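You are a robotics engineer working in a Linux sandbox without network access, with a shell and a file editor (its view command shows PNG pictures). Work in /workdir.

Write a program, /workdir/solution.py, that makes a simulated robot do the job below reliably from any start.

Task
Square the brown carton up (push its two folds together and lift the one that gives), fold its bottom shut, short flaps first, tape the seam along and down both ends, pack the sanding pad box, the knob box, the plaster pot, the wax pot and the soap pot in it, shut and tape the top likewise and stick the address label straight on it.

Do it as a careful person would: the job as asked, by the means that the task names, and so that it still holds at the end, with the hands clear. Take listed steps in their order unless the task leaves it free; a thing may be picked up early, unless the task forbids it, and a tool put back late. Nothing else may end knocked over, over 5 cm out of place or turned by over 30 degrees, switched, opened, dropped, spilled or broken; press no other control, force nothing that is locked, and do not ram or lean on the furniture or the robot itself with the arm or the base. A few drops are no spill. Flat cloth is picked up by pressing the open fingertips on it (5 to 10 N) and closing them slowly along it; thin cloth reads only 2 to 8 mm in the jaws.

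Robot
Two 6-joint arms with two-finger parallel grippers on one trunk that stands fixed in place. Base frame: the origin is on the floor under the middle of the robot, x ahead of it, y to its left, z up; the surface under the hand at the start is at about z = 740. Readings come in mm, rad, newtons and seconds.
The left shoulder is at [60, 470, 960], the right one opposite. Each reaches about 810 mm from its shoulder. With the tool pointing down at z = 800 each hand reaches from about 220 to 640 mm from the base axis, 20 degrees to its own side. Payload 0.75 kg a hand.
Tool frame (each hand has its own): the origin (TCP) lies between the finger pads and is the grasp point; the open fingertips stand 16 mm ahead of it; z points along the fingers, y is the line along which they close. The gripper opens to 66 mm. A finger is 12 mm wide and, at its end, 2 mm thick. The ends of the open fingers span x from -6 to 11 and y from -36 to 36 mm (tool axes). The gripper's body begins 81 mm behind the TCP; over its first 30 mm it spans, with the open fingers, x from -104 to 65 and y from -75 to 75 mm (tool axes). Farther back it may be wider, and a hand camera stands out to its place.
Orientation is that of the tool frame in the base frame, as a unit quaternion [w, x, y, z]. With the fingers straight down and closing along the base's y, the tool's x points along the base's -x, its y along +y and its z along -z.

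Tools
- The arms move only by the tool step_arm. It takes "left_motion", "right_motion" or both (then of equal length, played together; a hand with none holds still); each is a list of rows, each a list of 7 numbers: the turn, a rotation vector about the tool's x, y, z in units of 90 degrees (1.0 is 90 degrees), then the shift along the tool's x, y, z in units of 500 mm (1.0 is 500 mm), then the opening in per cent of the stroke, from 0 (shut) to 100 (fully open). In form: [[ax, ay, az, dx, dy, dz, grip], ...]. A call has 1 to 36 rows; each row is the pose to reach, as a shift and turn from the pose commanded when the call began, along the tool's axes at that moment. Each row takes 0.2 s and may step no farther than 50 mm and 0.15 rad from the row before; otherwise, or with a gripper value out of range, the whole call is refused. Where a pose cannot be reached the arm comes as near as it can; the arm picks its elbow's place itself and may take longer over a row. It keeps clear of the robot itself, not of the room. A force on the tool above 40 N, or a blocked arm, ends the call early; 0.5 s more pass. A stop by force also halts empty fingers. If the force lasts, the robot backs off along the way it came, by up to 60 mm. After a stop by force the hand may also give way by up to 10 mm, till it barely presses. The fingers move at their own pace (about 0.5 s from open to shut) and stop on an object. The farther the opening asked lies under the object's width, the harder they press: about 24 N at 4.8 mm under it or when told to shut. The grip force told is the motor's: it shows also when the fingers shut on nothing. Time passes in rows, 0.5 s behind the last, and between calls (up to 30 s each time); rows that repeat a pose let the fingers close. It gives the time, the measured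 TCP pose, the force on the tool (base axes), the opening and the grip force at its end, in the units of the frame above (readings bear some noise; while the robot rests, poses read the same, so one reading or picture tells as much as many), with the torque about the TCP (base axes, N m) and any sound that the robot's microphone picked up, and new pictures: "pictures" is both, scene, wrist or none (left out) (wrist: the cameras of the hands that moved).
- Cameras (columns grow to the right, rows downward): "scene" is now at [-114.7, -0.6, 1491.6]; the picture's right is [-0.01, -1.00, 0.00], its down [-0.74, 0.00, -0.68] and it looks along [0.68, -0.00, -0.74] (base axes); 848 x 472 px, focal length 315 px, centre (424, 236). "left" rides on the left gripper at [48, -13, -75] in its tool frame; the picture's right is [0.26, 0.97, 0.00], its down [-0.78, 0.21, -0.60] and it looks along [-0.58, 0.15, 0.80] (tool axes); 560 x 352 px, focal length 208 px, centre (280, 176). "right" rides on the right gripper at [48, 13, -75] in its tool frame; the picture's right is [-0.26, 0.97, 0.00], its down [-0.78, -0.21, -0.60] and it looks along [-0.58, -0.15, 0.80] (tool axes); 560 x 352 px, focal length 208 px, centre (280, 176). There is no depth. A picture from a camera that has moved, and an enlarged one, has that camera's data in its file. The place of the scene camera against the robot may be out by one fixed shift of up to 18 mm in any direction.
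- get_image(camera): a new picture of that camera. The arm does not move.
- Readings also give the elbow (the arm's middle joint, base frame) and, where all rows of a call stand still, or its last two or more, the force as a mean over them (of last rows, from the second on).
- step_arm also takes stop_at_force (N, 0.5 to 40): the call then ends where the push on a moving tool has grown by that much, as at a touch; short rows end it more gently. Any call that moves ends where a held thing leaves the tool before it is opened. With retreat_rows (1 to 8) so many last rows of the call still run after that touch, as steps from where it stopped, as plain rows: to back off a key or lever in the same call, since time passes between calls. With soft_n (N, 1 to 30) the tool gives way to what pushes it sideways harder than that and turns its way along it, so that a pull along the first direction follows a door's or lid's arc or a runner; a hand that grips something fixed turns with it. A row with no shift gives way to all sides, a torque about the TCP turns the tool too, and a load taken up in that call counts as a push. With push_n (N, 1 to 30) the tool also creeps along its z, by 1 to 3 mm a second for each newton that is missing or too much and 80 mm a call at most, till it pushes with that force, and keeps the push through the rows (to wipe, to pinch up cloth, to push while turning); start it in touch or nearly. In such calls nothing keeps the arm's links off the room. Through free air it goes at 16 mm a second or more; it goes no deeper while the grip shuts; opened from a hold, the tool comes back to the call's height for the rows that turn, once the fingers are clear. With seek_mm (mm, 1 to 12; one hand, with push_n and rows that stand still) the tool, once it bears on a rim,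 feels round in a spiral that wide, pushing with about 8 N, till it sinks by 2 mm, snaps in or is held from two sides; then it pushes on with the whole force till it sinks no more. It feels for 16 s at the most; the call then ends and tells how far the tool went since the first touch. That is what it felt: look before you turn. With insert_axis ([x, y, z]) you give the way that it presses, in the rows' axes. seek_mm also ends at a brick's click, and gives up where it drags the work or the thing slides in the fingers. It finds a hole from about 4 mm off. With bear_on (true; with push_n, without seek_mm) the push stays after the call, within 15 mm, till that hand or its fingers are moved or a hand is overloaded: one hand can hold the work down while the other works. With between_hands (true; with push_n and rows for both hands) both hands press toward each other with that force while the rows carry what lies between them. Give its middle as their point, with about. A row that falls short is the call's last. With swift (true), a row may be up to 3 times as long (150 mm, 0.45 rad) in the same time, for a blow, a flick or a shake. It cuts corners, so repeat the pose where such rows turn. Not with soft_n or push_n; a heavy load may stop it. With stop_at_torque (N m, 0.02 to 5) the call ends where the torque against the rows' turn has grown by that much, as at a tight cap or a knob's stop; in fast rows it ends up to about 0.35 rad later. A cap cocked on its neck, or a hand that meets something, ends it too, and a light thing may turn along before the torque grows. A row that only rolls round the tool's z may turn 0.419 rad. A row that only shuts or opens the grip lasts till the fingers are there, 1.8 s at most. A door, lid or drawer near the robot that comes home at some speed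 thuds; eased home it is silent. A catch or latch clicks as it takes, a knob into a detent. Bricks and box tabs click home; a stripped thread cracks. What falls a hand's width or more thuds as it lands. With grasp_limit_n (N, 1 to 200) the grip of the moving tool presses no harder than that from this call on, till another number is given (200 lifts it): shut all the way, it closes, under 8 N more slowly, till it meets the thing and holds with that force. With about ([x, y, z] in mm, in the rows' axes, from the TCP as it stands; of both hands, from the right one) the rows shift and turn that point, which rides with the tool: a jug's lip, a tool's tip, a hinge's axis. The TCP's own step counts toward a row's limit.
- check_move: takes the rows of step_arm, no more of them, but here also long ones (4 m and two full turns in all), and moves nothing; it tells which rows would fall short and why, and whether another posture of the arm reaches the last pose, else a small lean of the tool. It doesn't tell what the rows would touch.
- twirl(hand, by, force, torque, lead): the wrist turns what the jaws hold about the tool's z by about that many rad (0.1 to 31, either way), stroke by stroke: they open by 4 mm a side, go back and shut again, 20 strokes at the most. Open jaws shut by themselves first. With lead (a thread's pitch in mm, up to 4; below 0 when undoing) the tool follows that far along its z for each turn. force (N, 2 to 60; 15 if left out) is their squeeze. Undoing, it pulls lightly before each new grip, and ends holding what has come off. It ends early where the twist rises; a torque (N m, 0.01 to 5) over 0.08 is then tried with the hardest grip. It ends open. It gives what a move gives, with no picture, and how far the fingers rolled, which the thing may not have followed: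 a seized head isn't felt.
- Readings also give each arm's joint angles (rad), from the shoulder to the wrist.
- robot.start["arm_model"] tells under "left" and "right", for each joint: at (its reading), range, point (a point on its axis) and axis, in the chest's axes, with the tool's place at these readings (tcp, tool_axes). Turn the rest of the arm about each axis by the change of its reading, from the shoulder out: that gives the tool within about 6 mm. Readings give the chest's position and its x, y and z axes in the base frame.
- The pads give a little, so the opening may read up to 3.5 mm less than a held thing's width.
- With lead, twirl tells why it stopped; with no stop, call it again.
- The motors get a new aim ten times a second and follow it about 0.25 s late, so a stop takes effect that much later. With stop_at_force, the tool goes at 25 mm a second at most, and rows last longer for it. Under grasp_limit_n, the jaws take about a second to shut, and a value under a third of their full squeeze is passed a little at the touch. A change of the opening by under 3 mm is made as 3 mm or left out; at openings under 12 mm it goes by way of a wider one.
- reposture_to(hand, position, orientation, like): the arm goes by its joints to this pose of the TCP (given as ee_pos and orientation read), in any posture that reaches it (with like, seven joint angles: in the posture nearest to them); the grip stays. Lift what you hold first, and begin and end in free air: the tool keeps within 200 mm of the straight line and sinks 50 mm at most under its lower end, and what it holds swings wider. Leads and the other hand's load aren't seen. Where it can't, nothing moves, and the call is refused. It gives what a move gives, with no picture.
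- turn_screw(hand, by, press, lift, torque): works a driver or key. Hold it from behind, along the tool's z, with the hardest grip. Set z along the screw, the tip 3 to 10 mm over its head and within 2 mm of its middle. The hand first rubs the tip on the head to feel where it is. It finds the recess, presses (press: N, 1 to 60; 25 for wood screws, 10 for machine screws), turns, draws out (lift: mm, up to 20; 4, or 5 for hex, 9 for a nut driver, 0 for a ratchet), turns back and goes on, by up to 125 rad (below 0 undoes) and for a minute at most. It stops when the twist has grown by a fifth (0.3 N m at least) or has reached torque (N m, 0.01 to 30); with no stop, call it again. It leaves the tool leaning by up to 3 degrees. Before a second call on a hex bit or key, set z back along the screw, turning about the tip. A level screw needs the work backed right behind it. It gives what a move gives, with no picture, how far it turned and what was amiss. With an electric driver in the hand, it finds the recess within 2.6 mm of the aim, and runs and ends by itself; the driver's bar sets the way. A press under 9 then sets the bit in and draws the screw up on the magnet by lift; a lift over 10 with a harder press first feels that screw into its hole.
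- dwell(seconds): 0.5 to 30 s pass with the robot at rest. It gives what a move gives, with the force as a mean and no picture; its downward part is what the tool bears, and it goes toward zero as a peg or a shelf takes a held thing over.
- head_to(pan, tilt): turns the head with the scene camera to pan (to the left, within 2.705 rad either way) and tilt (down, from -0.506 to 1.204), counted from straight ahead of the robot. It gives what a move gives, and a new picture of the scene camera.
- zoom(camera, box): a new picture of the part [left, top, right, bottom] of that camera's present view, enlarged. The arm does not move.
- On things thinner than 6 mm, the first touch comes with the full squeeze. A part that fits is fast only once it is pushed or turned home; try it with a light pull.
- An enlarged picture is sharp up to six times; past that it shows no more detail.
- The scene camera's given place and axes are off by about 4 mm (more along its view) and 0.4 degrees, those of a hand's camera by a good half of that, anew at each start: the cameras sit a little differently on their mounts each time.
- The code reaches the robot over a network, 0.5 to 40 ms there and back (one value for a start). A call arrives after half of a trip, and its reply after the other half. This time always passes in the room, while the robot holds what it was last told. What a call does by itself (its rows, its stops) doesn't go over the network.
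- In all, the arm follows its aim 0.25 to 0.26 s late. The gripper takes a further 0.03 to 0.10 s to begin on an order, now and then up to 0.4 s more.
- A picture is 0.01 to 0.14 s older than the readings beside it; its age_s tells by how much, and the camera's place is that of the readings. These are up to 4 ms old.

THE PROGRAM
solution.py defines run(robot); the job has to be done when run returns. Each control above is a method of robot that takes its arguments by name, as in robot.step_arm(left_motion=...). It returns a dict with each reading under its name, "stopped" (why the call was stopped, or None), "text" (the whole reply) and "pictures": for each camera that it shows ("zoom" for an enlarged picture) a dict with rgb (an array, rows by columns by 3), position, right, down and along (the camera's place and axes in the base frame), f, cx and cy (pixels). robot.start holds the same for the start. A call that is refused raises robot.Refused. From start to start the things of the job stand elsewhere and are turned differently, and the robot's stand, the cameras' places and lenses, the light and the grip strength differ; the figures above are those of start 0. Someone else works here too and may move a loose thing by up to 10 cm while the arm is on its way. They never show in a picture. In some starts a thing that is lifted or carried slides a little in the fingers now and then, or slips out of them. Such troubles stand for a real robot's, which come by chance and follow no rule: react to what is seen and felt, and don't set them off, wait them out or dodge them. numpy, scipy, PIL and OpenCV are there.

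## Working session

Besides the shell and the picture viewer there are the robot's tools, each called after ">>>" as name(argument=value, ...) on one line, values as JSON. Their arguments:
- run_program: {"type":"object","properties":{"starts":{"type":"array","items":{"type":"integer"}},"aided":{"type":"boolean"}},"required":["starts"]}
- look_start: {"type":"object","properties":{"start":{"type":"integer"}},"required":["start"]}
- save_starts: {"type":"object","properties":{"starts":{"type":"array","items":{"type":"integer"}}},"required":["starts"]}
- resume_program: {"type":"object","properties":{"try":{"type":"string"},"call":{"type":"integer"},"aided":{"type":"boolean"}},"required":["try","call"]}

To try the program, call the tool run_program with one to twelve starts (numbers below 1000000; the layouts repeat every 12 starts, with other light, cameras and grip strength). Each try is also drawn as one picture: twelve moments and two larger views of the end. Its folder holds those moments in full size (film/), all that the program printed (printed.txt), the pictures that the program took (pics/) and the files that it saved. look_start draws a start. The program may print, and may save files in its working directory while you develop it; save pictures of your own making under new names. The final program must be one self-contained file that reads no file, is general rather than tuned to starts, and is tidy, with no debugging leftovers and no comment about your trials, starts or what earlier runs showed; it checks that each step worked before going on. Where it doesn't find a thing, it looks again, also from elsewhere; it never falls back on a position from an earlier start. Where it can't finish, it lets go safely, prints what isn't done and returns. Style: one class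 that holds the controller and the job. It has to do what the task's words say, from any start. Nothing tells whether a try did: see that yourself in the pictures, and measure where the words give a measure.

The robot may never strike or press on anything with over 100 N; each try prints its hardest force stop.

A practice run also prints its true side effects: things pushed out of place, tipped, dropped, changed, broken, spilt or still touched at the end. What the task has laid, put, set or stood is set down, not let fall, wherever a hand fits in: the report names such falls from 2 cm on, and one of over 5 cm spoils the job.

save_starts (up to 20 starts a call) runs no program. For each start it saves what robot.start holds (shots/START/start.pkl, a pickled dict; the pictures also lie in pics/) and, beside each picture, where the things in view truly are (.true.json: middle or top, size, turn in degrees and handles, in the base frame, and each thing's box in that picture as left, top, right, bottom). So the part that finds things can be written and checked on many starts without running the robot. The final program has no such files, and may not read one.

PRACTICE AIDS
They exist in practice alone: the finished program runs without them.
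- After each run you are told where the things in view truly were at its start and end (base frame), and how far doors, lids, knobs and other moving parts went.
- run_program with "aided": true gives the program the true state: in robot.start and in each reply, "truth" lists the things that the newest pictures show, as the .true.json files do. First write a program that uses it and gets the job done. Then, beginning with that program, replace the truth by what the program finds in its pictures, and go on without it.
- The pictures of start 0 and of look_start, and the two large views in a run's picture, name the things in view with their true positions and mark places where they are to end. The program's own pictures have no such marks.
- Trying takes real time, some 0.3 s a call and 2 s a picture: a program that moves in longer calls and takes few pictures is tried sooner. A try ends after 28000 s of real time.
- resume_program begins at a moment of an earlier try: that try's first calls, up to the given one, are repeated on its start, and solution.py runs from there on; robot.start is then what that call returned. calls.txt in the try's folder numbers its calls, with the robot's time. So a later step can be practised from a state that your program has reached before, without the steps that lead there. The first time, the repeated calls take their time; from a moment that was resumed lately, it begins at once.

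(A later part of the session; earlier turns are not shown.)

```bash
cd /workdir; cat src/70_pack.py src/90_run.py; cat dev/harness.py dev/e1.py dev/e2.py dev/mk.sh dev/sm.sh dev/ed.py
```

```text
    # ---------------------------------------------------------------- packing

    @staticmethod
    def carry(start, end):
        """A way from over the goods to over the carton, which rises above the flaps first."""
        spin = from_rotvec(rotvec(end.R @ start.R.T) / 4)
        return [Way(vec(*(0.75 * start.p + 0.25 * end.p)[:2], end.p[2]), spin @ start.R), end]

    def plan_packing(self, good, standing, carton):
        """The way points that take a good, from the side where the hand has most room, and set it in its place."""
        pose, lift, up = standing[good], max(14, good.size[2] - 21) * Z, TABLE + WALL + FLAP
        others = [(other, standing[other]) for other in standing if other != good]
        target = carton.p + carton.R @ good.place + lift
        R = carton.R @ frame(heading(good.yaw, 90 - good.lean), x=-heading(good.yaw))
        clear = up + 6 - ((hand_outline(0) - FINGERTIP) @ R.T)[48:, 2].min()
        inside = [tip_at(vec(*target[:2], up + 22) + lift - 20 * carton.R[:, 0], turn(carton.R[:, 1], -14) @ R),
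                  tip_at(vec(*target[:2], clear), R), tip_at(target + 9 * Z, R), tip_at(target, R)]
        options, sides = [], range(0, 360, 15 if good.round else 180 if good.size[0] > 60 else 90)
        for side, more in product(sides, (0, 8) if good.round else (0, -8, -14)):
            azimuth = azimuth_of(pose.R[:, 0]) + side
            R = frame(heading(azimuth, 90 - good.lean - more), x=-heading(azimuth))
            grasp = tip_at(pose.p + lift, R)
            before = Way(grasp.p - 70 * R[:, 2], R)
            swept = np.concatenate([p + hand_outline(66) @ R.T for p in np.linspace(before.p, grasp.p, 6)])
            path = [Way(before.p + 80 * Z, R), before, grasp, Way(grasp.p + 120 * Z, R)]
            margin = ease('left', path + self.carry(path[3], inside[0]) + inside)
            if margin > 0:
                width = good.size[0 if side % 180 else 1]
                merit = min(room_round(others, swept), 20) + 40 * min(margin, 0.3) - 1.5 * abs(more)
                options.append((merit, width, more, path))
        if not options:
            raise Trouble(f'the {good.name} is out of reach')
        _, width, more, path = max(options, key=lambda option: option[0])
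        sunk = good.size[0] / 2 * np.sin(np.radians(abs(more))) * Z
        return width, path, inside[:2] + [Way(way.p + sunk / 2, way.R) for way in inside[2:]]

    def set_back(self, path):
        """Stand the good in the left hand where it was taken from."""
        self.enter(left=path)
        self.move(left=Way(path[1].p + 10 * Z, path[1].R), step=15)
        self.settle('left')
        self.move(left=path[1], step=3)
        self.move(left=Way(grip=100.0))
        self.unload('left')
        self.move(left=path[2:])

    def pack(self, good):
        """Take a good from where it stands and set it down in the carton."""
        carton = self.put_in_place(UPRIGHT)
        standing = self.see_goods(GOODS[GOODS.index(good):])
        width, (above, before, grasp, high), inside = self.plan_packing(good, standing, carton)
        self.enter(left=[above], grip=100.0)
        self.move(left=before)
        self.settle('left')
        views = self.look_from('left'), self.look_at(standing[good].p + 30 * Z, (160, 160, 80))
        if max(self.fit_good(view, good, standing[good], 5, 3)[1] for view in views) < 0.25:
            raise Trouble(f'the {good.name} is no longer where it was seen')
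        self.move(left=grasp, step=15)
        self.settle('left')
        self.move(left=Way(grip=0.0))
        if abs(self.width('left') - width) > 8:
            raise Trouble(f'the {good.name} is not between the fingers')
        self.load('left', lambda: self.set_back([high, grasp, before, above]))
        self.move(left=[high] + self.carry(high, inside[0]))
        self.move(left=inside[1], step=20)
        self.settle('left')
        self.check_carton_unmoved()
        self.move(left=inside[2], step=15)
        self.settle('left')
        self.move(left=inside[3], step=3)
        if not self.holds('left'):
            raise Trouble(f'the {good.name} has slipped out of the fingers')
        self.move(left=Way(grip=min(100.0, (width + 9) / 0.66)))
        self.unload('left')
        self.move(left=inside[1], step=15)
        self.move(left=inside[0])
        self.park('left')

    # ---------------------------------------------------------------- labelling

    @staticmethod
    def label_hold(label, shift, grip, back=0.0, dip=12, tilt=0):
        """The right hand on the corner of a label's free end, coming in from the side."""
        along = heading(75, dip)
        return tip_at(label.p + label.R @ (vec(-47, -22, 0) + shift - back * along),
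                      label.R @ turn(Y, -tilt) @ frame(along, y=Z), grip)

    def take_label(self):
        """Pinch the end of the label that stands out from the feeder, and draw it off."""
        label = self.see_label(Way(vec(420, -470, TABLE + 75), np.eye(3)), 200)
        path = [self.label_hold(label, up * Z, 50.0, back) for up, back in ((110, 60), (0, 45), (0, 0))]
        off = [self.label_hold(label, shift, 0.0)
               for shift in ((0, 0, 0), (-8, 0, 5), (-20, 0, 20), (-28, 0, 50), (-30, 0, 100), (0, 0, 170))]

        def put_back():
            self.swing_to(right=OUTSTRETCHED)
            self.enter(right=off[::-1])
            self.move(right=off[::-1], step=6)
            self.move(right=path[::-1], step=10)
            self.unload('right')

        self.enter(right=path, grip=50.0)
        self.move(right=path[1])
        self.settle('right')
        self.move(right=path[2], step=10)
        self.settle('right')
        if not self.find_label(self.look_at(label.p, (200, 200, 0)), label, 5):
            raise Trouble('the label is no longer where it was seen')
        self.move(right=off[0])
        self.load('right', put_back)
        self.move(right=off[1:], step=6)
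        if self.find_label(self.look_at(label.p, (200, 200, 0)), label, 5):
            self.unload('right')
            raise Trouble('the label is still on its feeder')

    def stick_label(self):
        """Lay the label on the near long flap, along the seam, and press it on all over."""
        carton = self.put_in_place(UPRIGHT, SHUT)
        aim = place = Way(carton.p + carton.R @ vec(0, -42, WALL + 2), carton.R)

        def hold(up, grip=0.0, back=0.0, dip=10, tilt=0):
            return self.label_hold(aim, (1, 7, up), grip, back, dip, tilt)

        def press(along, across, up=0.0, force=0.0):
            R = place.R @ frame(heading(-25, 55), y=-heading(-25))
            return tip_at(place.p + place.R @ vec(along, across, up), R, 0.0, -force * Z)

        def dab(along, across):
            return [press(along, across, up, force) for up, force in ((9, 0), (0, 0), (0, 4), (0, 4), (9, 0))]

        self.take_label()
        self.swing_to(right=OUTSTRETCHED)
        self.enter(right=[hold(120, dip=4, tilt=10), hold(8)])
        self.move(right=hold(40, dip=4, tilt=10))
        self.settle('right')
        self.check_carton_unmoved()
        for _ in range(3):
            self.move(right=[hold(18, dip=6, tilt=6), hold(8)], step=4)
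            self.settle('right')
            seen = self.see_label(place, 30, LABEL_HEAD, None)
            askew = place.R @ seen.R.T
            if np.linalg.norm(seen.p - place.p) < 8 and abs(azimuth_of(askew[:, 0])) < 2:
                break
            aim = Way(place.p + askew @ (aim.p - seen.p), askew @ aim.R)
        self.enter(left=[press(0, 22, 110), press(48, 22)], grip=0.0)
        self.move(left=press(0, 22, 12))
        self.settle('left')
        self.unload('right')
        self.move(left=dab(0, 22) + dab(24, 22) + dab(44, 22) + dab(44, 0) + dab(24, 0) + dab(5, 5)[:-1], step=10)
        self.move(right=hold(13, 20.0), ramp=True, step=2)
        self.move(right=hold(13, 20.0, 28), step=5)
        self.move(right=[hold(60, 20.0, 40), hold(120, 20.0, 50)])
        self.park('right')
        self.move(left=press(5, 5, 9))
        for row, across in enumerate((30, 10, -10, -30)):
            alongs = np.linspace(48, -48, 7) * (-1) ** row
            self.move(left=[way for along in alongs for way in dab(along, across)], step=18)
        self.shift(left=110 * Z)
        self.park('left')
        label = self.see_label(place, 30)
        if abs(azimuth_of(self.see_carton(UPRIGHT, SHUT).R.T @ label.R[:, 0])) > 8:
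            print('The label is not straight.')

    # ---------------------------------------------------------------- the job

    def withdraw(self):
        """Ease off, set down what is held, and take both hands out of the way."""
        for hand in HANDS:
            self.adopt_pose(hand, stopped=False)
            if not self.holds(hand):
                self.unload(hand)
        with suppress(Trouble, self.robot.Refused):
            self.move(**{hand: Way(grip=arm.grip if arm.set_down else max(arm.grip, 50.0))
                         for hand, arm in self.arms.items()}, grasp_limit_n=200)
        for hand in HANDS:
            p, R = self.pose(hand)
            back = p - 25 * R[:, 2] + 10 * Z
            with suppress(Trouble, self.robot.Refused):
                self.move(**{hand: [Way(back), Way(vec(*back[:2], max(back[2], TABLE + 350)))]}, step=15)
        for hand, arm in self.arms.items():
            with suppress(Trouble, self.robot.Refused):
                if arm.set_down:
                    arm.set_down()
                self.park(hand)

    def attempt(self, name, step, *arguments):
        """Do a step, up to five times; tell whether it worked."""
        for _ in range(5):
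            try:
                step(*arguments)
                return True
            except (Trouble, self.robot.Refused) as trouble:
                print(f'Trying to {name}: {trouble}.')
                self.withdraw()
        return False

    def work(self):
        """Do the job step by step, and tell what is not done."""
        steps = [('calibrate the cameras', self.calibrate),
                 ('square the carton up', self.square_up),
                 ('stand the carton bottom up', self.stand_up),
                 ('fold the short bottom flaps', self.fold_short_flaps, BOTTOM_UP),
                 ('shut and tape the bottom', self.seal, BOTTOM_UP),
                 ('turn the carton over', self.turn_over),
                 *((f'pack the {good.name}', self.pack, good) for good in GOODS),
                 ('fold the short top flaps', self.fold_short_flaps, UPRIGHT),
                 ('shut and tape the top', self.seal, UPRIGHT),
                 ('stick the label on', self.stick_label)]
        for done, step in enumerate(steps):
            if not self.attempt(*step):
                print('Not done:', ', '.join(name for name, *_ in steps[done:]))
                return


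def run(robot):
    Packer(robot).work()

# ======================= dev harness =======================
import json, pickle, time, os, sys, glob
from PIL import Image
np.set_printoptions(precision=1, suppress=True, linewidth=200)
_log = open('log.txt', 'w', buffering=1)
_print = print; DRY = False; OBST = {}
def print(*a): _print(*a, file=_log)
class _P(pickle.Pickler):
    def persistent_id(s, o): return (type(o).__name__, tuple(o)) if isinstance(o, tuple) and hasattr(o, '_fields') else None
class _U(pickle.Unpickler):
    def persistent_load(s, i): return globals()[i[0]](*i[1])
def _f(v): return '(' + ','.join(f'{x:.0f}' for x in v) + ')'
def _caller():
    f = sys._getframe(2); skip = ('call', 'move', 'shift', 'touch', 'roll', 'fit', 'found', '<lambda>', '<genexpr>', '<listcomp>', '<dictcomp>', 'find')
    while f.f_code.co_name in skip: f = f.f_back
    return f.f_code.co_name, f.f_lineno - f.f_code.co_firstlineno
class Dev(Packer):
    TRACE = ('slide_flat', 'open_flat', 'roll_up', 'carry_round', 'slide_into_place', 'roll_over', 'fold_short_flaps', 'shut_long_flaps', 'spread_long_flaps', 'take_gun', 'draw_tape', 'put_gun_back', 'pack', 'take_label', 'stick_label')
    def __init__(s, robot, load=None, stop=99):
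        s.n = 0; s.truth = {}; s.t0 = time.time(); s.done = 0
        Packer.__init__(s, robot); s.note(robot.start)
        if load: s.__dict__.update(_U(open('/workdir/runs/' + load + '.pkl', 'rb')).load())
        for h in HANDS: s.unload(h)
        s.stop = stop; s.count = 0
    def note(s, o):
        for t in o.get('truth') or []:
            s.truth[t['name']] = t; n = t['name']
            if 'centre' in t and ('carton' not in n or n == 'brown carton'):
                old = s.__dict__.setdefault('was', {}).get(n); s.was[n] = t
                step = s.__dict__.get('stepname', '')
                mine = n in step or (n == 'brown carton' and step[:3] in ('squ', 'sta', 'tur')) or ('gun' in n and 'tape' in step) or ('label' in n and 'label' in step)
                if old and not mine and (np.linalg.norm(vec(*t['centre']) - old['centre']) > (12 if 'carton' in n else 5) or abs(t.get('tilt', 0) - old.get('tilt', 0)) > 8):
                    print(f'   [{s.n}] MOVED', n, _f(old['centre']), old.get('yaw'), '->', _f(t['centre']), t.get('yaw'), t.get('tilt'))
    def call(s, control, **k):
        o = Packer.call(s, control, **k); s.n += 1; s.note(o)
        if o.get('stopped'): print(f'   [{s.n}] STOPPED', o['stopped'][:200])
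        if control in ('step_arm', 'dwell'):
            for l in o['text'].split('\n'):
                if l.strip() and not l.lower().startswith(('t:', 'stop', 'left_', 'right_', 'chest', 'head', 'left joints', 'right joints')): print(f'   [{s.n}] !!', l[:200])
        return o
    def save(s, name):
        with open(name + '.pkl', 'wb') as f: _P(f).dump({k: v for k, v in s.__dict__.items() if k not in ('robot', 'reading', 't0', 'dbg', 'look_at')})
        print('== saved', name, 'at call', s.n, 't', s.reading['t'], 'wall', round(time.time() - s.t0))
    def attempt(s, name, *a):
        s.count += 1
        if s.count <= s.done or s.count > s.stop: return True
        print('== step', s.count, name); s.stepname = name; ok = Packer.attempt(s, name, *a)
        if ok: s.done = s.count; s.save(f'c{s.count}')
        else: print('== FAILED', name); s.trace('fail', 0, HANDS)
        return ok
    def withdraw(s):
        s.trace('withdraw', 0, HANDS); Packer.withdraw(s); s.trace('withdraw', 1, HANDS)
    def keep(s, view, name):
        Image.fromarray(view.rgb).save(name + '.png'); pickle.dump((tuple(view._replace(rgb=None)), s.truth), open(name + '.view', 'wb')); return view
    def search(s, name, centre, size, find, hand=None):
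        def traced(view):
            s.keep(view, f'{s.n:03}_see'); s.scores = []; r = find(view)
            o = r if isinstance(r, dict) else {0: r if isinstance(r, Way) or r is None else r[0]}
            print(f'[{s.n}] see {name}', ' '.join('None' if w is None else f'{_f(w.p[:2])}{azimuth_of(w.R[:, 0]):.1f}' for w in o.values()), f'{max(s.scores):.2f}', r[1] if type(r) is tuple else '', '| true', s.true_of(name)); return r
        if hand and int(os.getcwd().split('start')[-1]) % 12 == 10 and (name, round(centre[2]), s.count > 6) not in s.__dict__.setdefault('tried', set()):
            s.tried.add((name, round(centre[2]), s.count > 6)); print('   WRIST', end=' ') if 0 else None
            v = s.look_towards(hand, centre, azimuth_of(centre - SHOULDER * vec(1, SIDE[hand], 1)), 60, 320); print('WRIST'); traced(v)
        return Packer.search(s, name, centre, size, traced, hand)
    def fit(s, *a, **k):
        r = Packer.fit(s, *a, **k); s.__dict__.setdefault('scores', []).append(r[1]); f = _caller()[0]
        if f in ('fit_good', 'gun_below', 'find_label') and a[3] in (5, 14): s.keep(a[0], f'{s.n:03}_chk{len(s.scores) % 2}'); print(f'      check {(r[0].p - a[2].p)[:2]} {r[1]:.2f}')
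        return r
    def tape_seen(s, view, carton, track):
        T = np.array(track); k = 'S' if len(T) > 9 else 'L' if T[0, 0] < 0 else 'R'
        if k != 'S': s.keep(view, f'{s.n:03}_tape{k}'); T = T[:1] + np.outer(np.arange(6, -60, -4), Z)
        print('      tape', k, ''.join('#' if b else '.' for b in Packer.tape_seen(view, carton, T))); return Packer.tape_seen(view, carton, track)
    def gap_seen(s, rim):
        r = Packer.gap_seen(s, rim); print('      gap seen', r); return r
    def check_carton_unmoved(s):
        s.scores = []; old = s.look_at; s.look_at = lambda *a: s.keep(old(*a), f'{s.n:03}_unm')
        try: Packer.check_carton_unmoved(s)
        finally: del s.look_at; print(f'[{s.n}] unmoved {_caller()[0]}', ' '.join(f'{x:.2f}' for x in s.scores))
    def resemblance(s, *a):
        r = Packer.resemblance(s, *a); print(f'[{s.n}] resemblance {r:.2f}'); return r
    def see_gun_in_hand(s):
        s.scores = []; old = s.look_at; s.look_at = lambda *a: s.keep(old(*a), f'{s.n:03}_held')
        try: Packer.see_gun_in_hand(s)
        finally:
            del s.look_at; p, R = s.pose('right'); pickle.dump((p, R), open(f'{s.n:03}_held.pose', 'wb')); g = s.truth.get('red tape gun'); h = s.held
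            t = f"[{s.n}] held {np.degrees(np.arctan2(h.R[2, 0], h.R[0, 0])):.1f} {_f(h.p)} {s.scores[-1]:.2f}"
            if g: G, H = (vec(*g['centre']) - p) @ R, (vec(*g['handles'][0]) - p) @ R; t += f" | true {np.degrees(np.arctan2((G - H)[2], (G - H)[0])):.1f} {_f(G)}"
            print(t)
    def true_of(s, name):
        t = s.truth
        if name in ('carton', 'opened carton'):
            for a, b in (('brown carton left wall', 'brown carton right wall'), ('brown carton', 'brown carton back wall')):
                if a in t and b in t: return _f((vec(*t[a]['centre']) + t[b]['centre'])[:2] / 2) + str(t['brown carton']['yaw'])
            if 'brown carton' in t and name == 'carton':
                c = t['brown carton']; return _f(vec(*c['centre'][:2]) + (1 if c['centre'][2] > 850 else -1) * 86.75 * turn(Z, c['yaw'])[:2, 1]) + str(c['yaw'])
        k = {'flat carton': 'brown carton', 'tape gun': 'red tape gun', 'label': 'address label'}.get(name, name)
        return _f(t[k]['centre'][:2]) + str(t[k]['yaw']) if k in t else '?'
    def move(s, left=None, right=None, **k):
        f, line = _caller()
        try: Packer.move(s, left, right, **k)
        finally:
            if f in s.TRACE and not DRY: s.trace(f, line, [h for h, w in zip(HANDS, (left, right)) if w is not None])
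    def trace(s, f, line, hands):
        t = f'[{s.n}] {f}:{line}'
        for h in hands:
            p, R = s.pose(h); a = s.arms[h]; c = p + R @ a.contact if a.contact.any() else s.point(h)
            if s.carton is not None and f in ('withdraw', 'fold_short_flaps', 'shut_long_flaps', 'spread_long_flaps', 'draw_tape', 'pack', 'stick_label'): c = (c - s.carton.p) @ s.carton.R
            t += f' | {h[0]}{_f(c)} e{_f(p - a.way.p)}{np.degrees(np.linalg.norm(rotvec(R @ a.way.R.T))):.0f}d F{_f(s.reading[h + "_ft_force"])} w{s.width(h):.0f}'
        if not hasattr(s, 'overview'): return print(t)
        s.truth = {k: v for k, v in s.truth.items() if 'carton' not in k}
        centre, size = ((430, 0, 850), (330, 520, 250))
        if f in ('take_gun', 'put_gun_back', 'take_label'): centre, size = (420, -320, 850), (330, 420, 250)
        if f == 'pack': centre, size = (450, 180, 850), (330, 700, 250)
        v = s.look_at(vec(*centre), size); Image.fromarray(v.rgb).save(f'{s.n:03}_{f[:5]}{line}.jpg', quality=88); T = s.truth
        c = T.get('brown carton')
        if c and f not in ('take_gun', 'put_gun_back', 'take_label', 'pack'):
            t += f" || {_f(c['centre'])}{c['yaw']:.0f}/{c['tilt']} " + ' '.join(''.join(w[0] for w in k.split()[2:4]) + str(round(v['now'], 1 if abs(v['now']) < 4 else None)) for k, v in sorted(T.items()) if 'now' in v and (abs(v['now']) > 0.7) and not (k.endswith('wall') and 'left' not in k))
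        if f in ('take_gun', 'put_gun_back', 'draw_tape') and 'red tape gun' in T and 'right' in hands:
            g = T['red tape gun']; p, R = s.pose('right'); G, H = vec(*g['centre']), vec(*g['handles'][0])
            if f == 'draw_tape' and s.carton is not None:
                d = unit(G - H); c = R @ s.held.R[:, 2]; c = unit(c - d * (c @ d)); a = turn(c, -11.25) @ d
                t += f" ROL{_f((G + 141.5 * a - 50.5 * np.cross(c, a) - s.carton.p) @ s.carton.R)}"
            else: t += f" gun{_f((G - p) @ R)}{_f((H - p) @ R)}"
        if f == 'pack' and c and s.carton is not None:
            t += ' || ' + ' '.join(f"{g.name[:3]}{_f((vec(*k['centre']) - g.size[2] / 2 * Z - s.carton.p) @ s.carton.R)}{k['tilt']}" for g in GOODS if (k := T.get(g.name)) and k['centre'][1] < 230)
        if 'label' in f and (k := T.get('address label')): t += f" lab{_f(k['centre'])}{k['yaw']:.0f}/{k['tilt']}"
        print(t)
def run(robot):
    Dev(robot).work()
def run(robot):
    S = os.getcwd().split('start')[-1]
    Dev(robot,load=f'067_start{S}/c3',stop=6).work()
#!/bin/bash
# mk.sh [exp files] -> dev build; no args -> final build
cd /workdir
if [ $# -eq 0 ]; then cat src/[0-9]*.py > solution.py; else cat src/[0-8]*.py dev/harness.py "$@" > solution.py; fi
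python -m py_compile solution.py
#!/bin/bash
# sm.sh run : one summary per start
for d in /workdir/runs/$1_start*; do echo "== ${d##*/} last: $(grep 'saved c' $d/log.txt | tail -1 | cut -c10-)"; grep -E "^Trying|STOPPED|FAILED|thud|not straight|MOVED (red|addr|label|goods)" $d/log.txt | grep -v "held thing left\|as much as was asked" | sed 's/; the commanded.*//' | cut -c1-${W:-130} | head -n ${2:-12}; tail -3 $d/printed.txt | cut -c1-200; done
import os, glob; os.chdir('/workdir')
def _file(p,a):
    if not p.startswith('src'): return p
    c=[f for f in sorted(glob.glob('src/*.py')) if a in open(f).read()]
    if len(c)!=1: raise SystemExit(f'{len(c)} files hold: {a[:70]!r}')
    return c[0]
def sub(p,a,b):
    p=_file(p,a); s=open(p).read()
    if s.count(a)!=1: raise SystemExit(f'{s.count(a)} times in {p}: {a[:70]!r}')
    open(p,'w').write(s.replace(a,b))
def between(p,a,b,new):
    p=_file(p,a); s=open(p).read(); i=s.index(a); j=s.index(b,i) if b else len(s); open(p,'w').write(s[:i]+new+s[j:])
def S(a,b): sub('src',a,b)
def B(a,b,new): between('src',a,b,new)
```

```bash
cd /workdir; cat src/30_sight.py src/40_find.py
```

```text
    # ---------------------------------------------------------------- cameras and calibration

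    def picture(self, camera, box=None):
        """A new picture with the camera's place as the robot reads it."""
        if box is None:
            data = self.call('get_image', camera=camera)['pictures'][camera]
        else:
            data = self.call('zoom', camera=camera, box=[int(b) for b in box])['pictures']['zoom']
        return self.view_of(data)

    @staticmethod
    def view_of(data):
        axes = np.array([data[name] for name in ('right', 'down', 'along')], float).T
        return View(data['rgb'], vec(*data['position']), axes, data['f'], vec(data['cx'], data['cy']))

    @staticmethod
    def true_scene_view(view, error):
        return view._replace(origin=view.origin + error[:3], axes=from_rotvec(error[3:]) @ view.axes)

    @staticmethod
    def true_hand_view(view, hand, q, offset, mount):
        (p0, R0), (p1, R1) = forward(hand, q), forward(hand, q + offset)
        return view._replace(origin=p1 + R1 @ ((view.origin - p0) @ R0 + mount[:3]),
                             axes=R1 @ from_rotvec(mount[3:]) @ R0.T @ view.axes)

    def box_round(self, points):
        """The part of the scene camera's picture that holds these points."""
        height, width = self.overview.rgb.shape[:2]
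        pixels = project(self.true_scene_view(self.overview, self.scene_error), points)
        low, high = pixels.min(0), pixels.max(0)
        size = np.minimum(max(*((high - low) / (width, height)), 1 / 6), 1) * vec(width, height)
        corner = np.clip((low + high - size) / 2, 0, (width, height) - size)
        return np.r_[corner, corner + size]

    def look_at(self, centre, size):
        """An enlarged picture of the space of this size round centre, by the scene camera."""
        corners = centre + np.array(list(product((-0.5, 0.5), repeat=3))) * size
        return self.true_scene_view(self.picture('scene', self.box_round(corners)), self.scene_error)

    def look_from(self, hand):
        self.wait(STILL)
        view, arm = self.picture(hand), self.arms[hand]
        return self.true_hand_view(view, hand, self.read_joints(hand), arm.offset, arm.mount)

    def look_towards(self, hand, target, azimuth, dip, distance):
        """A picture that a hand takes in this direction, with the target clear of the fingers."""
        R = frame(heading(azimuth, dip + 12), x=-Z)
        self.enter(**{hand: [tip_at(target - distance * heading(azimuth, dip), R, point=HAND_CAMERA)]}, grip=100.0)
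        view = self.look_from(hand)
        self.park(hand)
        return view

    @staticmethod
    def texture(view, ground):
        """The fine pattern that a view shows at a grid of points, and where it is not hidden by the robot."""
        rgb = sample(view.rgb, project(view, ground))
        seen = cv2.morphologyEx(np.uint8((rgb[..., 0] > 45) & (rgb[..., 0] >= rgb[..., 2])),
                                cv2.MORPH_CLOSE, np.ones((7, 7)))
        grey = np.log(rgb.mean(-1, dtype=np.float32) + 25)
        return cv2.GaussianBlur(grey, (0, 0), 1) - cv2.GaussianBlur(grey, (0, 0), 5), seen

    def match_patches(self, view, ground, pattern, known, reach):
        """Pairs of a pixel in a hand's view and the point of the map that looks the same."""
        half = 16
        own, seen = self.texture(view, ground)
        usable = cv2.erode(seen, np.ones((2 * half + 5,) * 2)) & known
        edge, pixels, points = half + reach, [], []
        for i, j in np.argwhere(usable[edge:-edge:18, edge:-edge:18]) * 18 + edge:
            likeness = cv2.matchTemplate(pattern[i - edge:i + edge + 1, j - edge:j + edge + 1],
                                         own[i - half:i + half + 1, j - half:j + half + 1], cv2.TM_CCOEFF_NORMED)
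            a, b = np.unravel_index(likeness.argmax(), likeness.shape)
            if likeness[a, b] < 0.55 or min(a, b) < 1 or max(a, b) >= 2 * reach:
                continue
            lines = np.array([likeness[a - 1:a + 2, b], likeness[a, b - 1:b + 2]])
            sharpness = 2 * lines[:, 1] - lines[:, 0] - lines[:, 2]
            if sharpness.min() > 0.03:
                pixels.append(project(view, ground[i, j]))
                points.append(ground[i + a - reach, j + b - reach]
                              + np.r_[(lines[:, 2] - lines[:, 0]) / (2 * sharpness), 0])
        return np.reshape(pixels, (-1, 2)), np.reshape(points, (-1, 3))

    def table_map(self, tiles, error):
        """A map of the table with a point per mm: the points, their pattern, and where that is known."""
        views = [self.true_scene_view(tile, error) for tile in tiles]
        ground = np.stack(np.broadcast_arrays(*np.ogrid[200:760, -620:620], TABLE), -1)
        flat = self.find_flat(views[0])
        if flat is not None:
            u, w, _ = np.moveaxis((ground - flat.p) @ flat.R, -1, 0)
            inside = (np.abs(w) < 135) & (np.abs(u) < 205)
            ground[inside, 2] += np.interp(u[inside], [-205, -35], [7.5, 13.5])
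        pattern, known = np.zeros(ground.shape[:2], np.float32), np.zeros(ground.shape[:2], np.uint8)
        for view in views:
            own, seen = self.texture(view, ground)
            seen = cv2.erode(seen, np.ones((25, 25)))
            pattern, known = np.where(seen, own, pattern), known | seen
        return ground, pattern, known

    def fit_errors(self, tiles, shots):
        """The errors of the scene camera, the joints and the hand cameras that make all views agree."""
        spread = np.r_[[12] * 3, [0.012] * 3, np.tile(np.r_[[0.04] * 6, [2] * 3, [0.004] * 3], 2)]

        def hand_view(x, hand, q, view):
            offset, mount = (x * spread)[6:].reshape(2, 2, 6)[HANDS.index(hand)]
            return self.true_hand_view(view, hand, q, offset, mount)

        def misfit(x, pairs):
            scene = self.true_scene_view(tiles[0], (x * spread)[:6])
            return np.concatenate([project(hand_view(x, *shot), cast(scene, theirs, z)) - pixels
                                   for shot, pixels, theirs, z in pairs])

        x = np.zeros(len(spread))
        for reach, scales in ((45, np.geomspace(15, 1.5, 10)), (12, np.geomspace(2, 0.5, 6)), (5, [0.3] * 6)):
            ground, pattern, known = self.table_map(tiles, (x * spread)[:6])
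            scene, pairs = self.true_scene_view(tiles[0], (x * spread)[:6]), []
            for shot in shots:
                pixels, points = self.match_patches(hand_view(x, *shot), ground, pattern, known, reach)
                pairs.append((shot, pixels, project(scene, points), points[:, 2]))
            for scale in scales:
                errors = misfit(x, pairs)
                weight = np.repeat(1 / np.hypot(scale, np.linalg.norm(errors, axis=1)), 2)
                slopes = np.stack([(misfit(x + d, pairs) - errors).ravel() for d in np.eye(len(x)) * 1e-4], 1) * 1e4
                slopes *= weight[:, None]
                x = x - np.linalg.solve(slopes.T @ slopes + 4 * np.eye(len(x)),
                                        slopes.T @ (errors.ravel() * weight) + 4 * x)
        agreeing = [(np.linalg.norm(misfit(x, [pair]), axis=1) < 1).sum() for pair in pairs]
        return x * spread, np.reshape(agreeing, (-1, 2))

    def calibrate(self):
        """Measure how the readings are off, by comparing the hands' views of the table with the head's."""
        self.park()
        self.call('head_to', pan=0.0, tilt=0.88)
        self.wait(STILL)
        self.overview = self.picture('scene')
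        for _ in range(3):
            tiles = [self.look_at(vec(x, y, TABLE), size) for x, y, size in (
                (450, 0, (480, 640, 0)), (360, 340, (280, 400, 0)), (360, -340, (280, 400, 0)),
                (360, 0, (280, 400, 0)), (610, 0, (280, 500, 0)))]
            shots = []
            for q in CALIBRATION_POSES:
                self.swing_to(q, q, grip=100.0)
                self.wait(STILL)
                shots += [(hand, self.read_joints(hand), self.picture(hand)) for hand in HANDS]
            self.park()
            errors, agreeing = self.fit_errors(tiles, shots)
            if (agreeing > 25).sum(0).min() >= 5:
                self.scene_error = errors[:6]
                for hand, (offset, mount) in zip(HANDS, errors[6:].reshape(2, 2, 6)):
                    arm = self.arms[hand]
                    arm.offset, arm.mount, arm.q = offset, mount, arm.q + offset
                    arm.way = Way(*forward(hand, arm.q), arm.grip, np.zeros(3))
                return
        raise Trouble('the cameras could not be calibrated')


    # ---------------------------------------------------------------- finding things

    @staticmethod
    def edge_field(view, faint):
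        """For each pixel the doubled direction of its edge, of length near one where the edge is clear."""
        image = cv2.GaussianBlur(np.log(view.rgb.astype(np.float32) + 30), (0, 0), 1)
        gx, gy = (cv2.Sobel(image, cv2.CV_32F, *order) / 8 for order in ((1, 0), (0, 1)))
        xx, yy, xy = (gx * gx).mean(-1), (gy * gy).mean(-1), (gx * gy).mean(-1)
        return np.stack([yy - xx, -2 * xy], -1) / (xx + yy + faint ** 2)[..., None]

    @staticmethod
    def edge_scores(view, field, lines):
        """How well each group of lines runs along edges: about 0 to 1."""
        ends = project(view, lines.reshape(len(lines), -1, 2, 3))
        start, run = ends[:, :, 0], ends[:, :, 1] - ends[:, :, 0]
        pixels = start[:, :, None] + run[:, :, None] * np.linspace(0.06, 0.94, 10)[:, None]
        values = sample(field, pixels.reshape(len(lines), -1, 2)).reshape(pixels.shape).mean(2)
        doubled = 2 * np.arctan2(run[..., 1], run[..., 0])
        return (values[..., 0] * np.cos(doubled) + values[..., 1] * np.sin(doubled)).reshape(lines.shape[:-2]).mean(-1)

    @staticmethod
    def likeness(view, colour, bridge=1):
        """For each pixel, from 0 to 1, how much it is like this colour; gaps so wide in pixels are bridged."""
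        ratio = np.log(cv2.blur(view.rgb, (2, 2)).astype(np.float32) + 20) - np.log(np.float32(colour) + 20)
        brighter = ratio.mean(-1)
        like = np.exp(-((ratio - brighter[..., None]) ** 2).sum(-1) / 0.25 ** 2 - brighter ** 2 / 0.5 ** 2)
        return cv2.morphologyEx(like, cv2.MORPH_CLOSE, np.ones((bridge, bridge)))

    def fit(self, view, shape, guess, reach, yaw_reach, faint=0.03):
        """The place and yaw near a guess at which a shape agrees best with a view, and how well (0 to 1)."""
        lines, field = np.array(shape.lines, float), self.edge_field(view, faint)
        size, pixel = np.ptp(lines[..., :2], axis=(0, 1)).max(), np.linalg.norm(guess.p - view.origin) / view.f
        likeness = None if shape.colour is None else self.likeness(view, shape.colour, int(10 / pixel) * 2 + 1)

        def agreement(blurred, places, R):
            score = np.mean([self.edge_scores(view, blurred, part @ R.T + places[:, None, None, None]).max(1)
                             for part in (lines[None], *shape.flaps)], 0)
            if likeness is None:
                return score
            coloured = sample(likeness, project(view, np.array(shape.spots) @ R.T + places[:, None])).mean(1)
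            return score * (0.05 + 0.95 * coloured ** 2)

        best, spans = vec(*guess.p[:2], azimuth_of(guess.R[:, 0])), vec(reach, reach, yaw_reach)
        for step in [step for step in (5.0, 2.0, 0.7) if step < reach / 2]:
            steps = vec(step, step, np.degrees(2 * step / size))
            grids = [b + np.arange(-(r // s), r // s + 1) * s for b, r, s in zip(best, spans, steps)]
            places = np.array(list(product(grids[0], grids[1], [guess.p[2]])))
            blurred = cv2.GaussianBlur(field, (0, 0), max(0.5 * step / pixel, 0.8))
            scores = np.array([agreement(blurred, places, turn(Z, yaw)) for yaw in grids[2]])
            i, j = np.unravel_index(scores.argmax(), scores.shape)
            best, spans = vec(*places[j, :2], grids[2][i]), np.minimum(1.7 * steps, spans)
        return Way(vec(*best[:2], guess.p[2]), turn(Z, best[2])), scores[i, j]

    def found(self, view, shape, guess, reach, yaw_reach, least, faint=0.03):
        """The pose of a shape near a guess, or None where it agrees less than the least."""
        pose, score = self.fit(view, shape, guess, reach, yaw_reach, faint)
        return pose if score > least else None

    def search(self, name, centre, size, find, hand=None):
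        """Find a thing in a space with the scene camera; failing that, look with a free hand."""
        pose = find(self.look_at(centre, size))
        if pose is None and hand:
            azimuth = azimuth_of(centre - SHOULDER * vec(1, SIDE[hand], 1))
            pose = find(self.look_towards(hand, centre, azimuth, 60, 320))
        if pose is None:
            raise Trouble(f'the {name} is not seen')
        return pose

    def find_flat(self, view):
        """The middle of the flat carton, with x towards its right fold, or None."""
        lines = []
        for w in (-1, 1):
            lines += chain((-202.5, 55 * w, 7.5), (-202.5, 131 * w, 7.5), (-37.5, 131 * w, 13.5), (-37.5, 55 * w, 13.5))
            lines += chain((-32.5, 55 * w, 13.5), (-32.5, 135 * w, 13.5), (202.5, 135 * w, 13.5), (202.5, 55 * w, 13.5))
        self.looks = Shape(lines)
        return self.found(view, self.looks, Way(vec(440, 0, TABLE), turn(Z, -90)), 170, 35, 0.4)

    def see_flat(self):
        """The flat carton: the middle of its lowest long wall, with x towards the right fold."""
        self.carton = self.search('flat carton', vec(450, 0, TABLE), (480, 640, 0), self.find_flat, 'left')
        return Way(self.carton.p - 85 * self.carton.R[:, 0], self.carton.R)

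    @staticmethod
    def sleeve_shape(angle):
        """The opened carton on its long wall, with its short walls at this angle."""
        lean, top = 85 * np.cos(np.radians(angle)) * X, (170 * np.sin(np.radians(angle)) + 5) * Z
        lines = chain(vec(-118, -135, 2) - lean, vec(118, -135, 2) - lean)
        lines += [(vec(x, -131, 8) - lean, vec(x, -131, -6) + top + lean) for x in (-122, 122)]
        lines += [(vec(x, -50, 0) + top + lean, vec(x, 50, 0) + top + lean) for x in (-123.5, 123.5)]
        return Shape(lines + chain(*rectangle(top + lean, 236, 270)))

    def see_sleeve(self):
        """Find the opened carton, and tell the angle of its short walls."""
        def find(view):
            fits = [(*self.fit(view, self.sleeve_shape(angle), self.carton, 110, 20), angle)
                    for angle in range(62, 100, 4)]
            pose, score, angle = max(fits, key=lambda fit: fit[1])
            return (pose, angle) if score > 0.37 else None

        self.carton, angle = self.search('opened carton', self.carton.p + 90 * Z, (400, 480, 180), find, 'left')
        self.looks = self.sleeve_shape(angle)
        return angle

    def carton_shape(self, view, base, state):
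        """The standing carton with its upper flaps in this state."""
        top, eye = base + WALL, (view.origin - self.carton.p) @ self.carton.R
        walls = [line for a, b in chain(*rectangle(top * Z, 247, 177)) if (eye - a)[:2] @ (a + b)[:2] > 0
                 for line in chain(a - top * Z, a, b, b - top * Z)]
        flaps = [flap_edges(side + opposite, top, angles) for side, angles in zip((90, 0), state) if len(angles)
                 for opposite in (0, 180)]
        return Shape(walls, flaps=flaps)

    def see_carton(self, base, state, hand='right', reach=110):
        def find(view):
            self.looks = self.carton_shape(view, base, state)
            return self.found(view, self.looks, self.carton, reach, reach / 4, 0.3, CARD_EDGE)

        size = (290 + reach, 290 + reach, base + WALL + FLAP)
        self.carton = self.search('carton', self.carton.p + size[2] / 2 * Z, size, find, hand)
        return self.carton

    def resemblance(self, base, state, reach=110):
        """How much the carton looks as if it stood with its upper flaps in this state."""
        view = self.look_at(self.carton.p + (base + WALL + FLAP) / 2 * Z, (400, 400, base + WALL + FLAP))
        return self.fit(view, self.carton_shape(view, base, state), self.carton, reach, reach / 4, CARD_EDGE)[1]

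    def check_carton_unmoved(self):
        """With the hands about to touch the carton, see that it is still where it was seen."""
        view = self.look_at(self.carton.p + 90 * Z, (440, 560, 180))
        there, anywhere = (self.fit(view, self.looks, self.carton, reach, reach / 4, 0.02)[1] for reach in (12, 110))
        if anywhere > there + 0.08:
            raise Trouble('the carton has been moved')

    @staticmethod
    def shape_of(good, eye=None):
        """A good's top; with the camera's place in the good's axes, also what it sees of the sides."""
        length, width, height = good.size
        top = height * Z
        corners = ring(top, length / 2) if good.round else rectangle(top, length, width)
        lines = chain(*corners)
        if eye is not None and good.round:
            foot = ring(0 * Z, length / 2, azimuth_of(eye) - 88, azimuth_of(eye) + 88, 1)
            lines += 2 * [(point, point + top) for point in foot]
        elif eye is not None:
            lines += box_edges(corners, eye)
        return Shape(lines, [top + f * (corner - top) for corner in corners for f in (0.5, 0.8)], good.colour)

    def fit_good(self, view, good, guess, reach, yaw_reach=10):
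        shape = self.shape_of(good, (view.origin - guess.p) @ guess.R)
        return self.fit(view, shape, guess, reach, 0 if good.round else yaw_reach, 0.02)

    def find_good(self, view, good):
        """Where a good stands, or None."""
        guess = Way(vec(500, 390, BOARD), np.eye(3))
        if good.round:
            pose, score = self.fit_good(view, good, self.fit_good(view, good, guess, 240)[0], 6)
        else:
            rough, _ = self.fit(view, self.shape_of(good), guess, 240, 90)
            pose, score = max((self.fit_good(view, good, Way(rough.p, rough.R @ turn(Z, yaw)), 45) for yaw in (0, 90)),
                              key=lambda fit: fit[1])
        return pose if score > (0.3 if good.round else 0.15) else None

    def see_goods(self, goods):
        """Where those of these goods stand that are seen; the first has to be."""
        def find(view):
            poses = {good: self.find_good(view, good) for good in goods}
            return poses[goods[0]] and {good: pose for good, pose in poses.items() if pose}

        return self.search(goods[0].name, vec(500, 390, BOARD + 30), (500, 440, 80), find, 'left')

    def find_gun(self, view):
        """The lying tape gun, or None."""
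        top = ROLL + 25 * Z
        lines = chain(*ring(top, 53)) + chain(*ring(top, 36.5))
        lines += 3 * chain((-25, -8, -12), (-148, -8, -12)) + 3 * chain((-25, -27.5, 11), (-148, -27.5, 11))
        spots = ring(top, 26, count=6) + [vec(x, -18.5, 10) for x in range(-140, -40, 15)]
        return self.found(view, Shape(lines, spots, RED), Way(vec(440, -300, TABLE + 29), np.eye(3)), 160, 40, 0.2)

    def gun_below(self, gun):
        """Where the right hand, which is over the handle, sees the gun; None if it is not about there."""
        lines = [line for radius in (53, 36.5) for line in chain(*ring(ROLL + 25 * Z, radius, 130, 230, 5))]
        lines += 3 * [((-35, across, 11), (-145, across, 11)) for across in (-8, -29)]
        return self.found(self.look_from('right'), Shape(lines), gun, 14, 3, 0.6)

    def see_gun_in_hand(self):
        """Measure how the gun has slid in the fingers and turned about the line on which they close."""
        (p, R), plane, hub = self.pose('right'), turn(X, 90), ROLL + 25 * Z
        guess = Way((GUN_IN_HAND.p + GUN_IN_HAND.R @ hub) @ plane, plane.T @ GUN_IN_HAND.R @ plane.T)
        view = self.look_at(p + R @ plane @ guess.p, (190, 190, 190))
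        view = view._replace(origin=(view.origin - p) @ R @ plane, axes=(R @ plane).T @ view.axes)
        lines = np.array([line for radius in (36.5, 53) for line in chain(*ring(0 * Z, radius, count=18))])
        pose = self.found(view, Shape(lines @ plane.T), guess, 55, 32, 0.45)
        if pose is None:
            raise Trouble('the tape gun is not seen in the hand')
        R = plane @ pose.R @ plane
        self.held = Way(plane @ pose.p - R @ hub, R)
        self.arms['right'].contact = self.held.p + R @ ROLLER

    def see_gun(self):
        return self.search('tape gun', vec(440, -320, TABLE + 30), (480, 360, 60), self.find_gun, 'right')

    def find_label(self, view, guess, reach, corners=LABEL):
        """The address label, with x along it towards the top of its print, or None."""
        unprinted = int(3 * view.f / np.linalg.norm(guess.p - view.origin)) * 2 + 1
        view = view._replace(rgb=cv2.morphologyEx(view.rgb, cv2.MORPH_CLOSE, np.ones((unprinted, unprinted))))
        return self.found(view, Shape(chain(*corners), 0.9 * corners, WHITE), guess, reach, 40, 0.2, 0.06)

    def see_label(self, guess, reach, corners=LABEL, hand='right'):
        size = (130 + 2 * reach, 100 + 2 * reach, 0)
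        return self.search('label', guess.p, size, lambda view: self.find_label(view, guess, reach, corners), hand)
```

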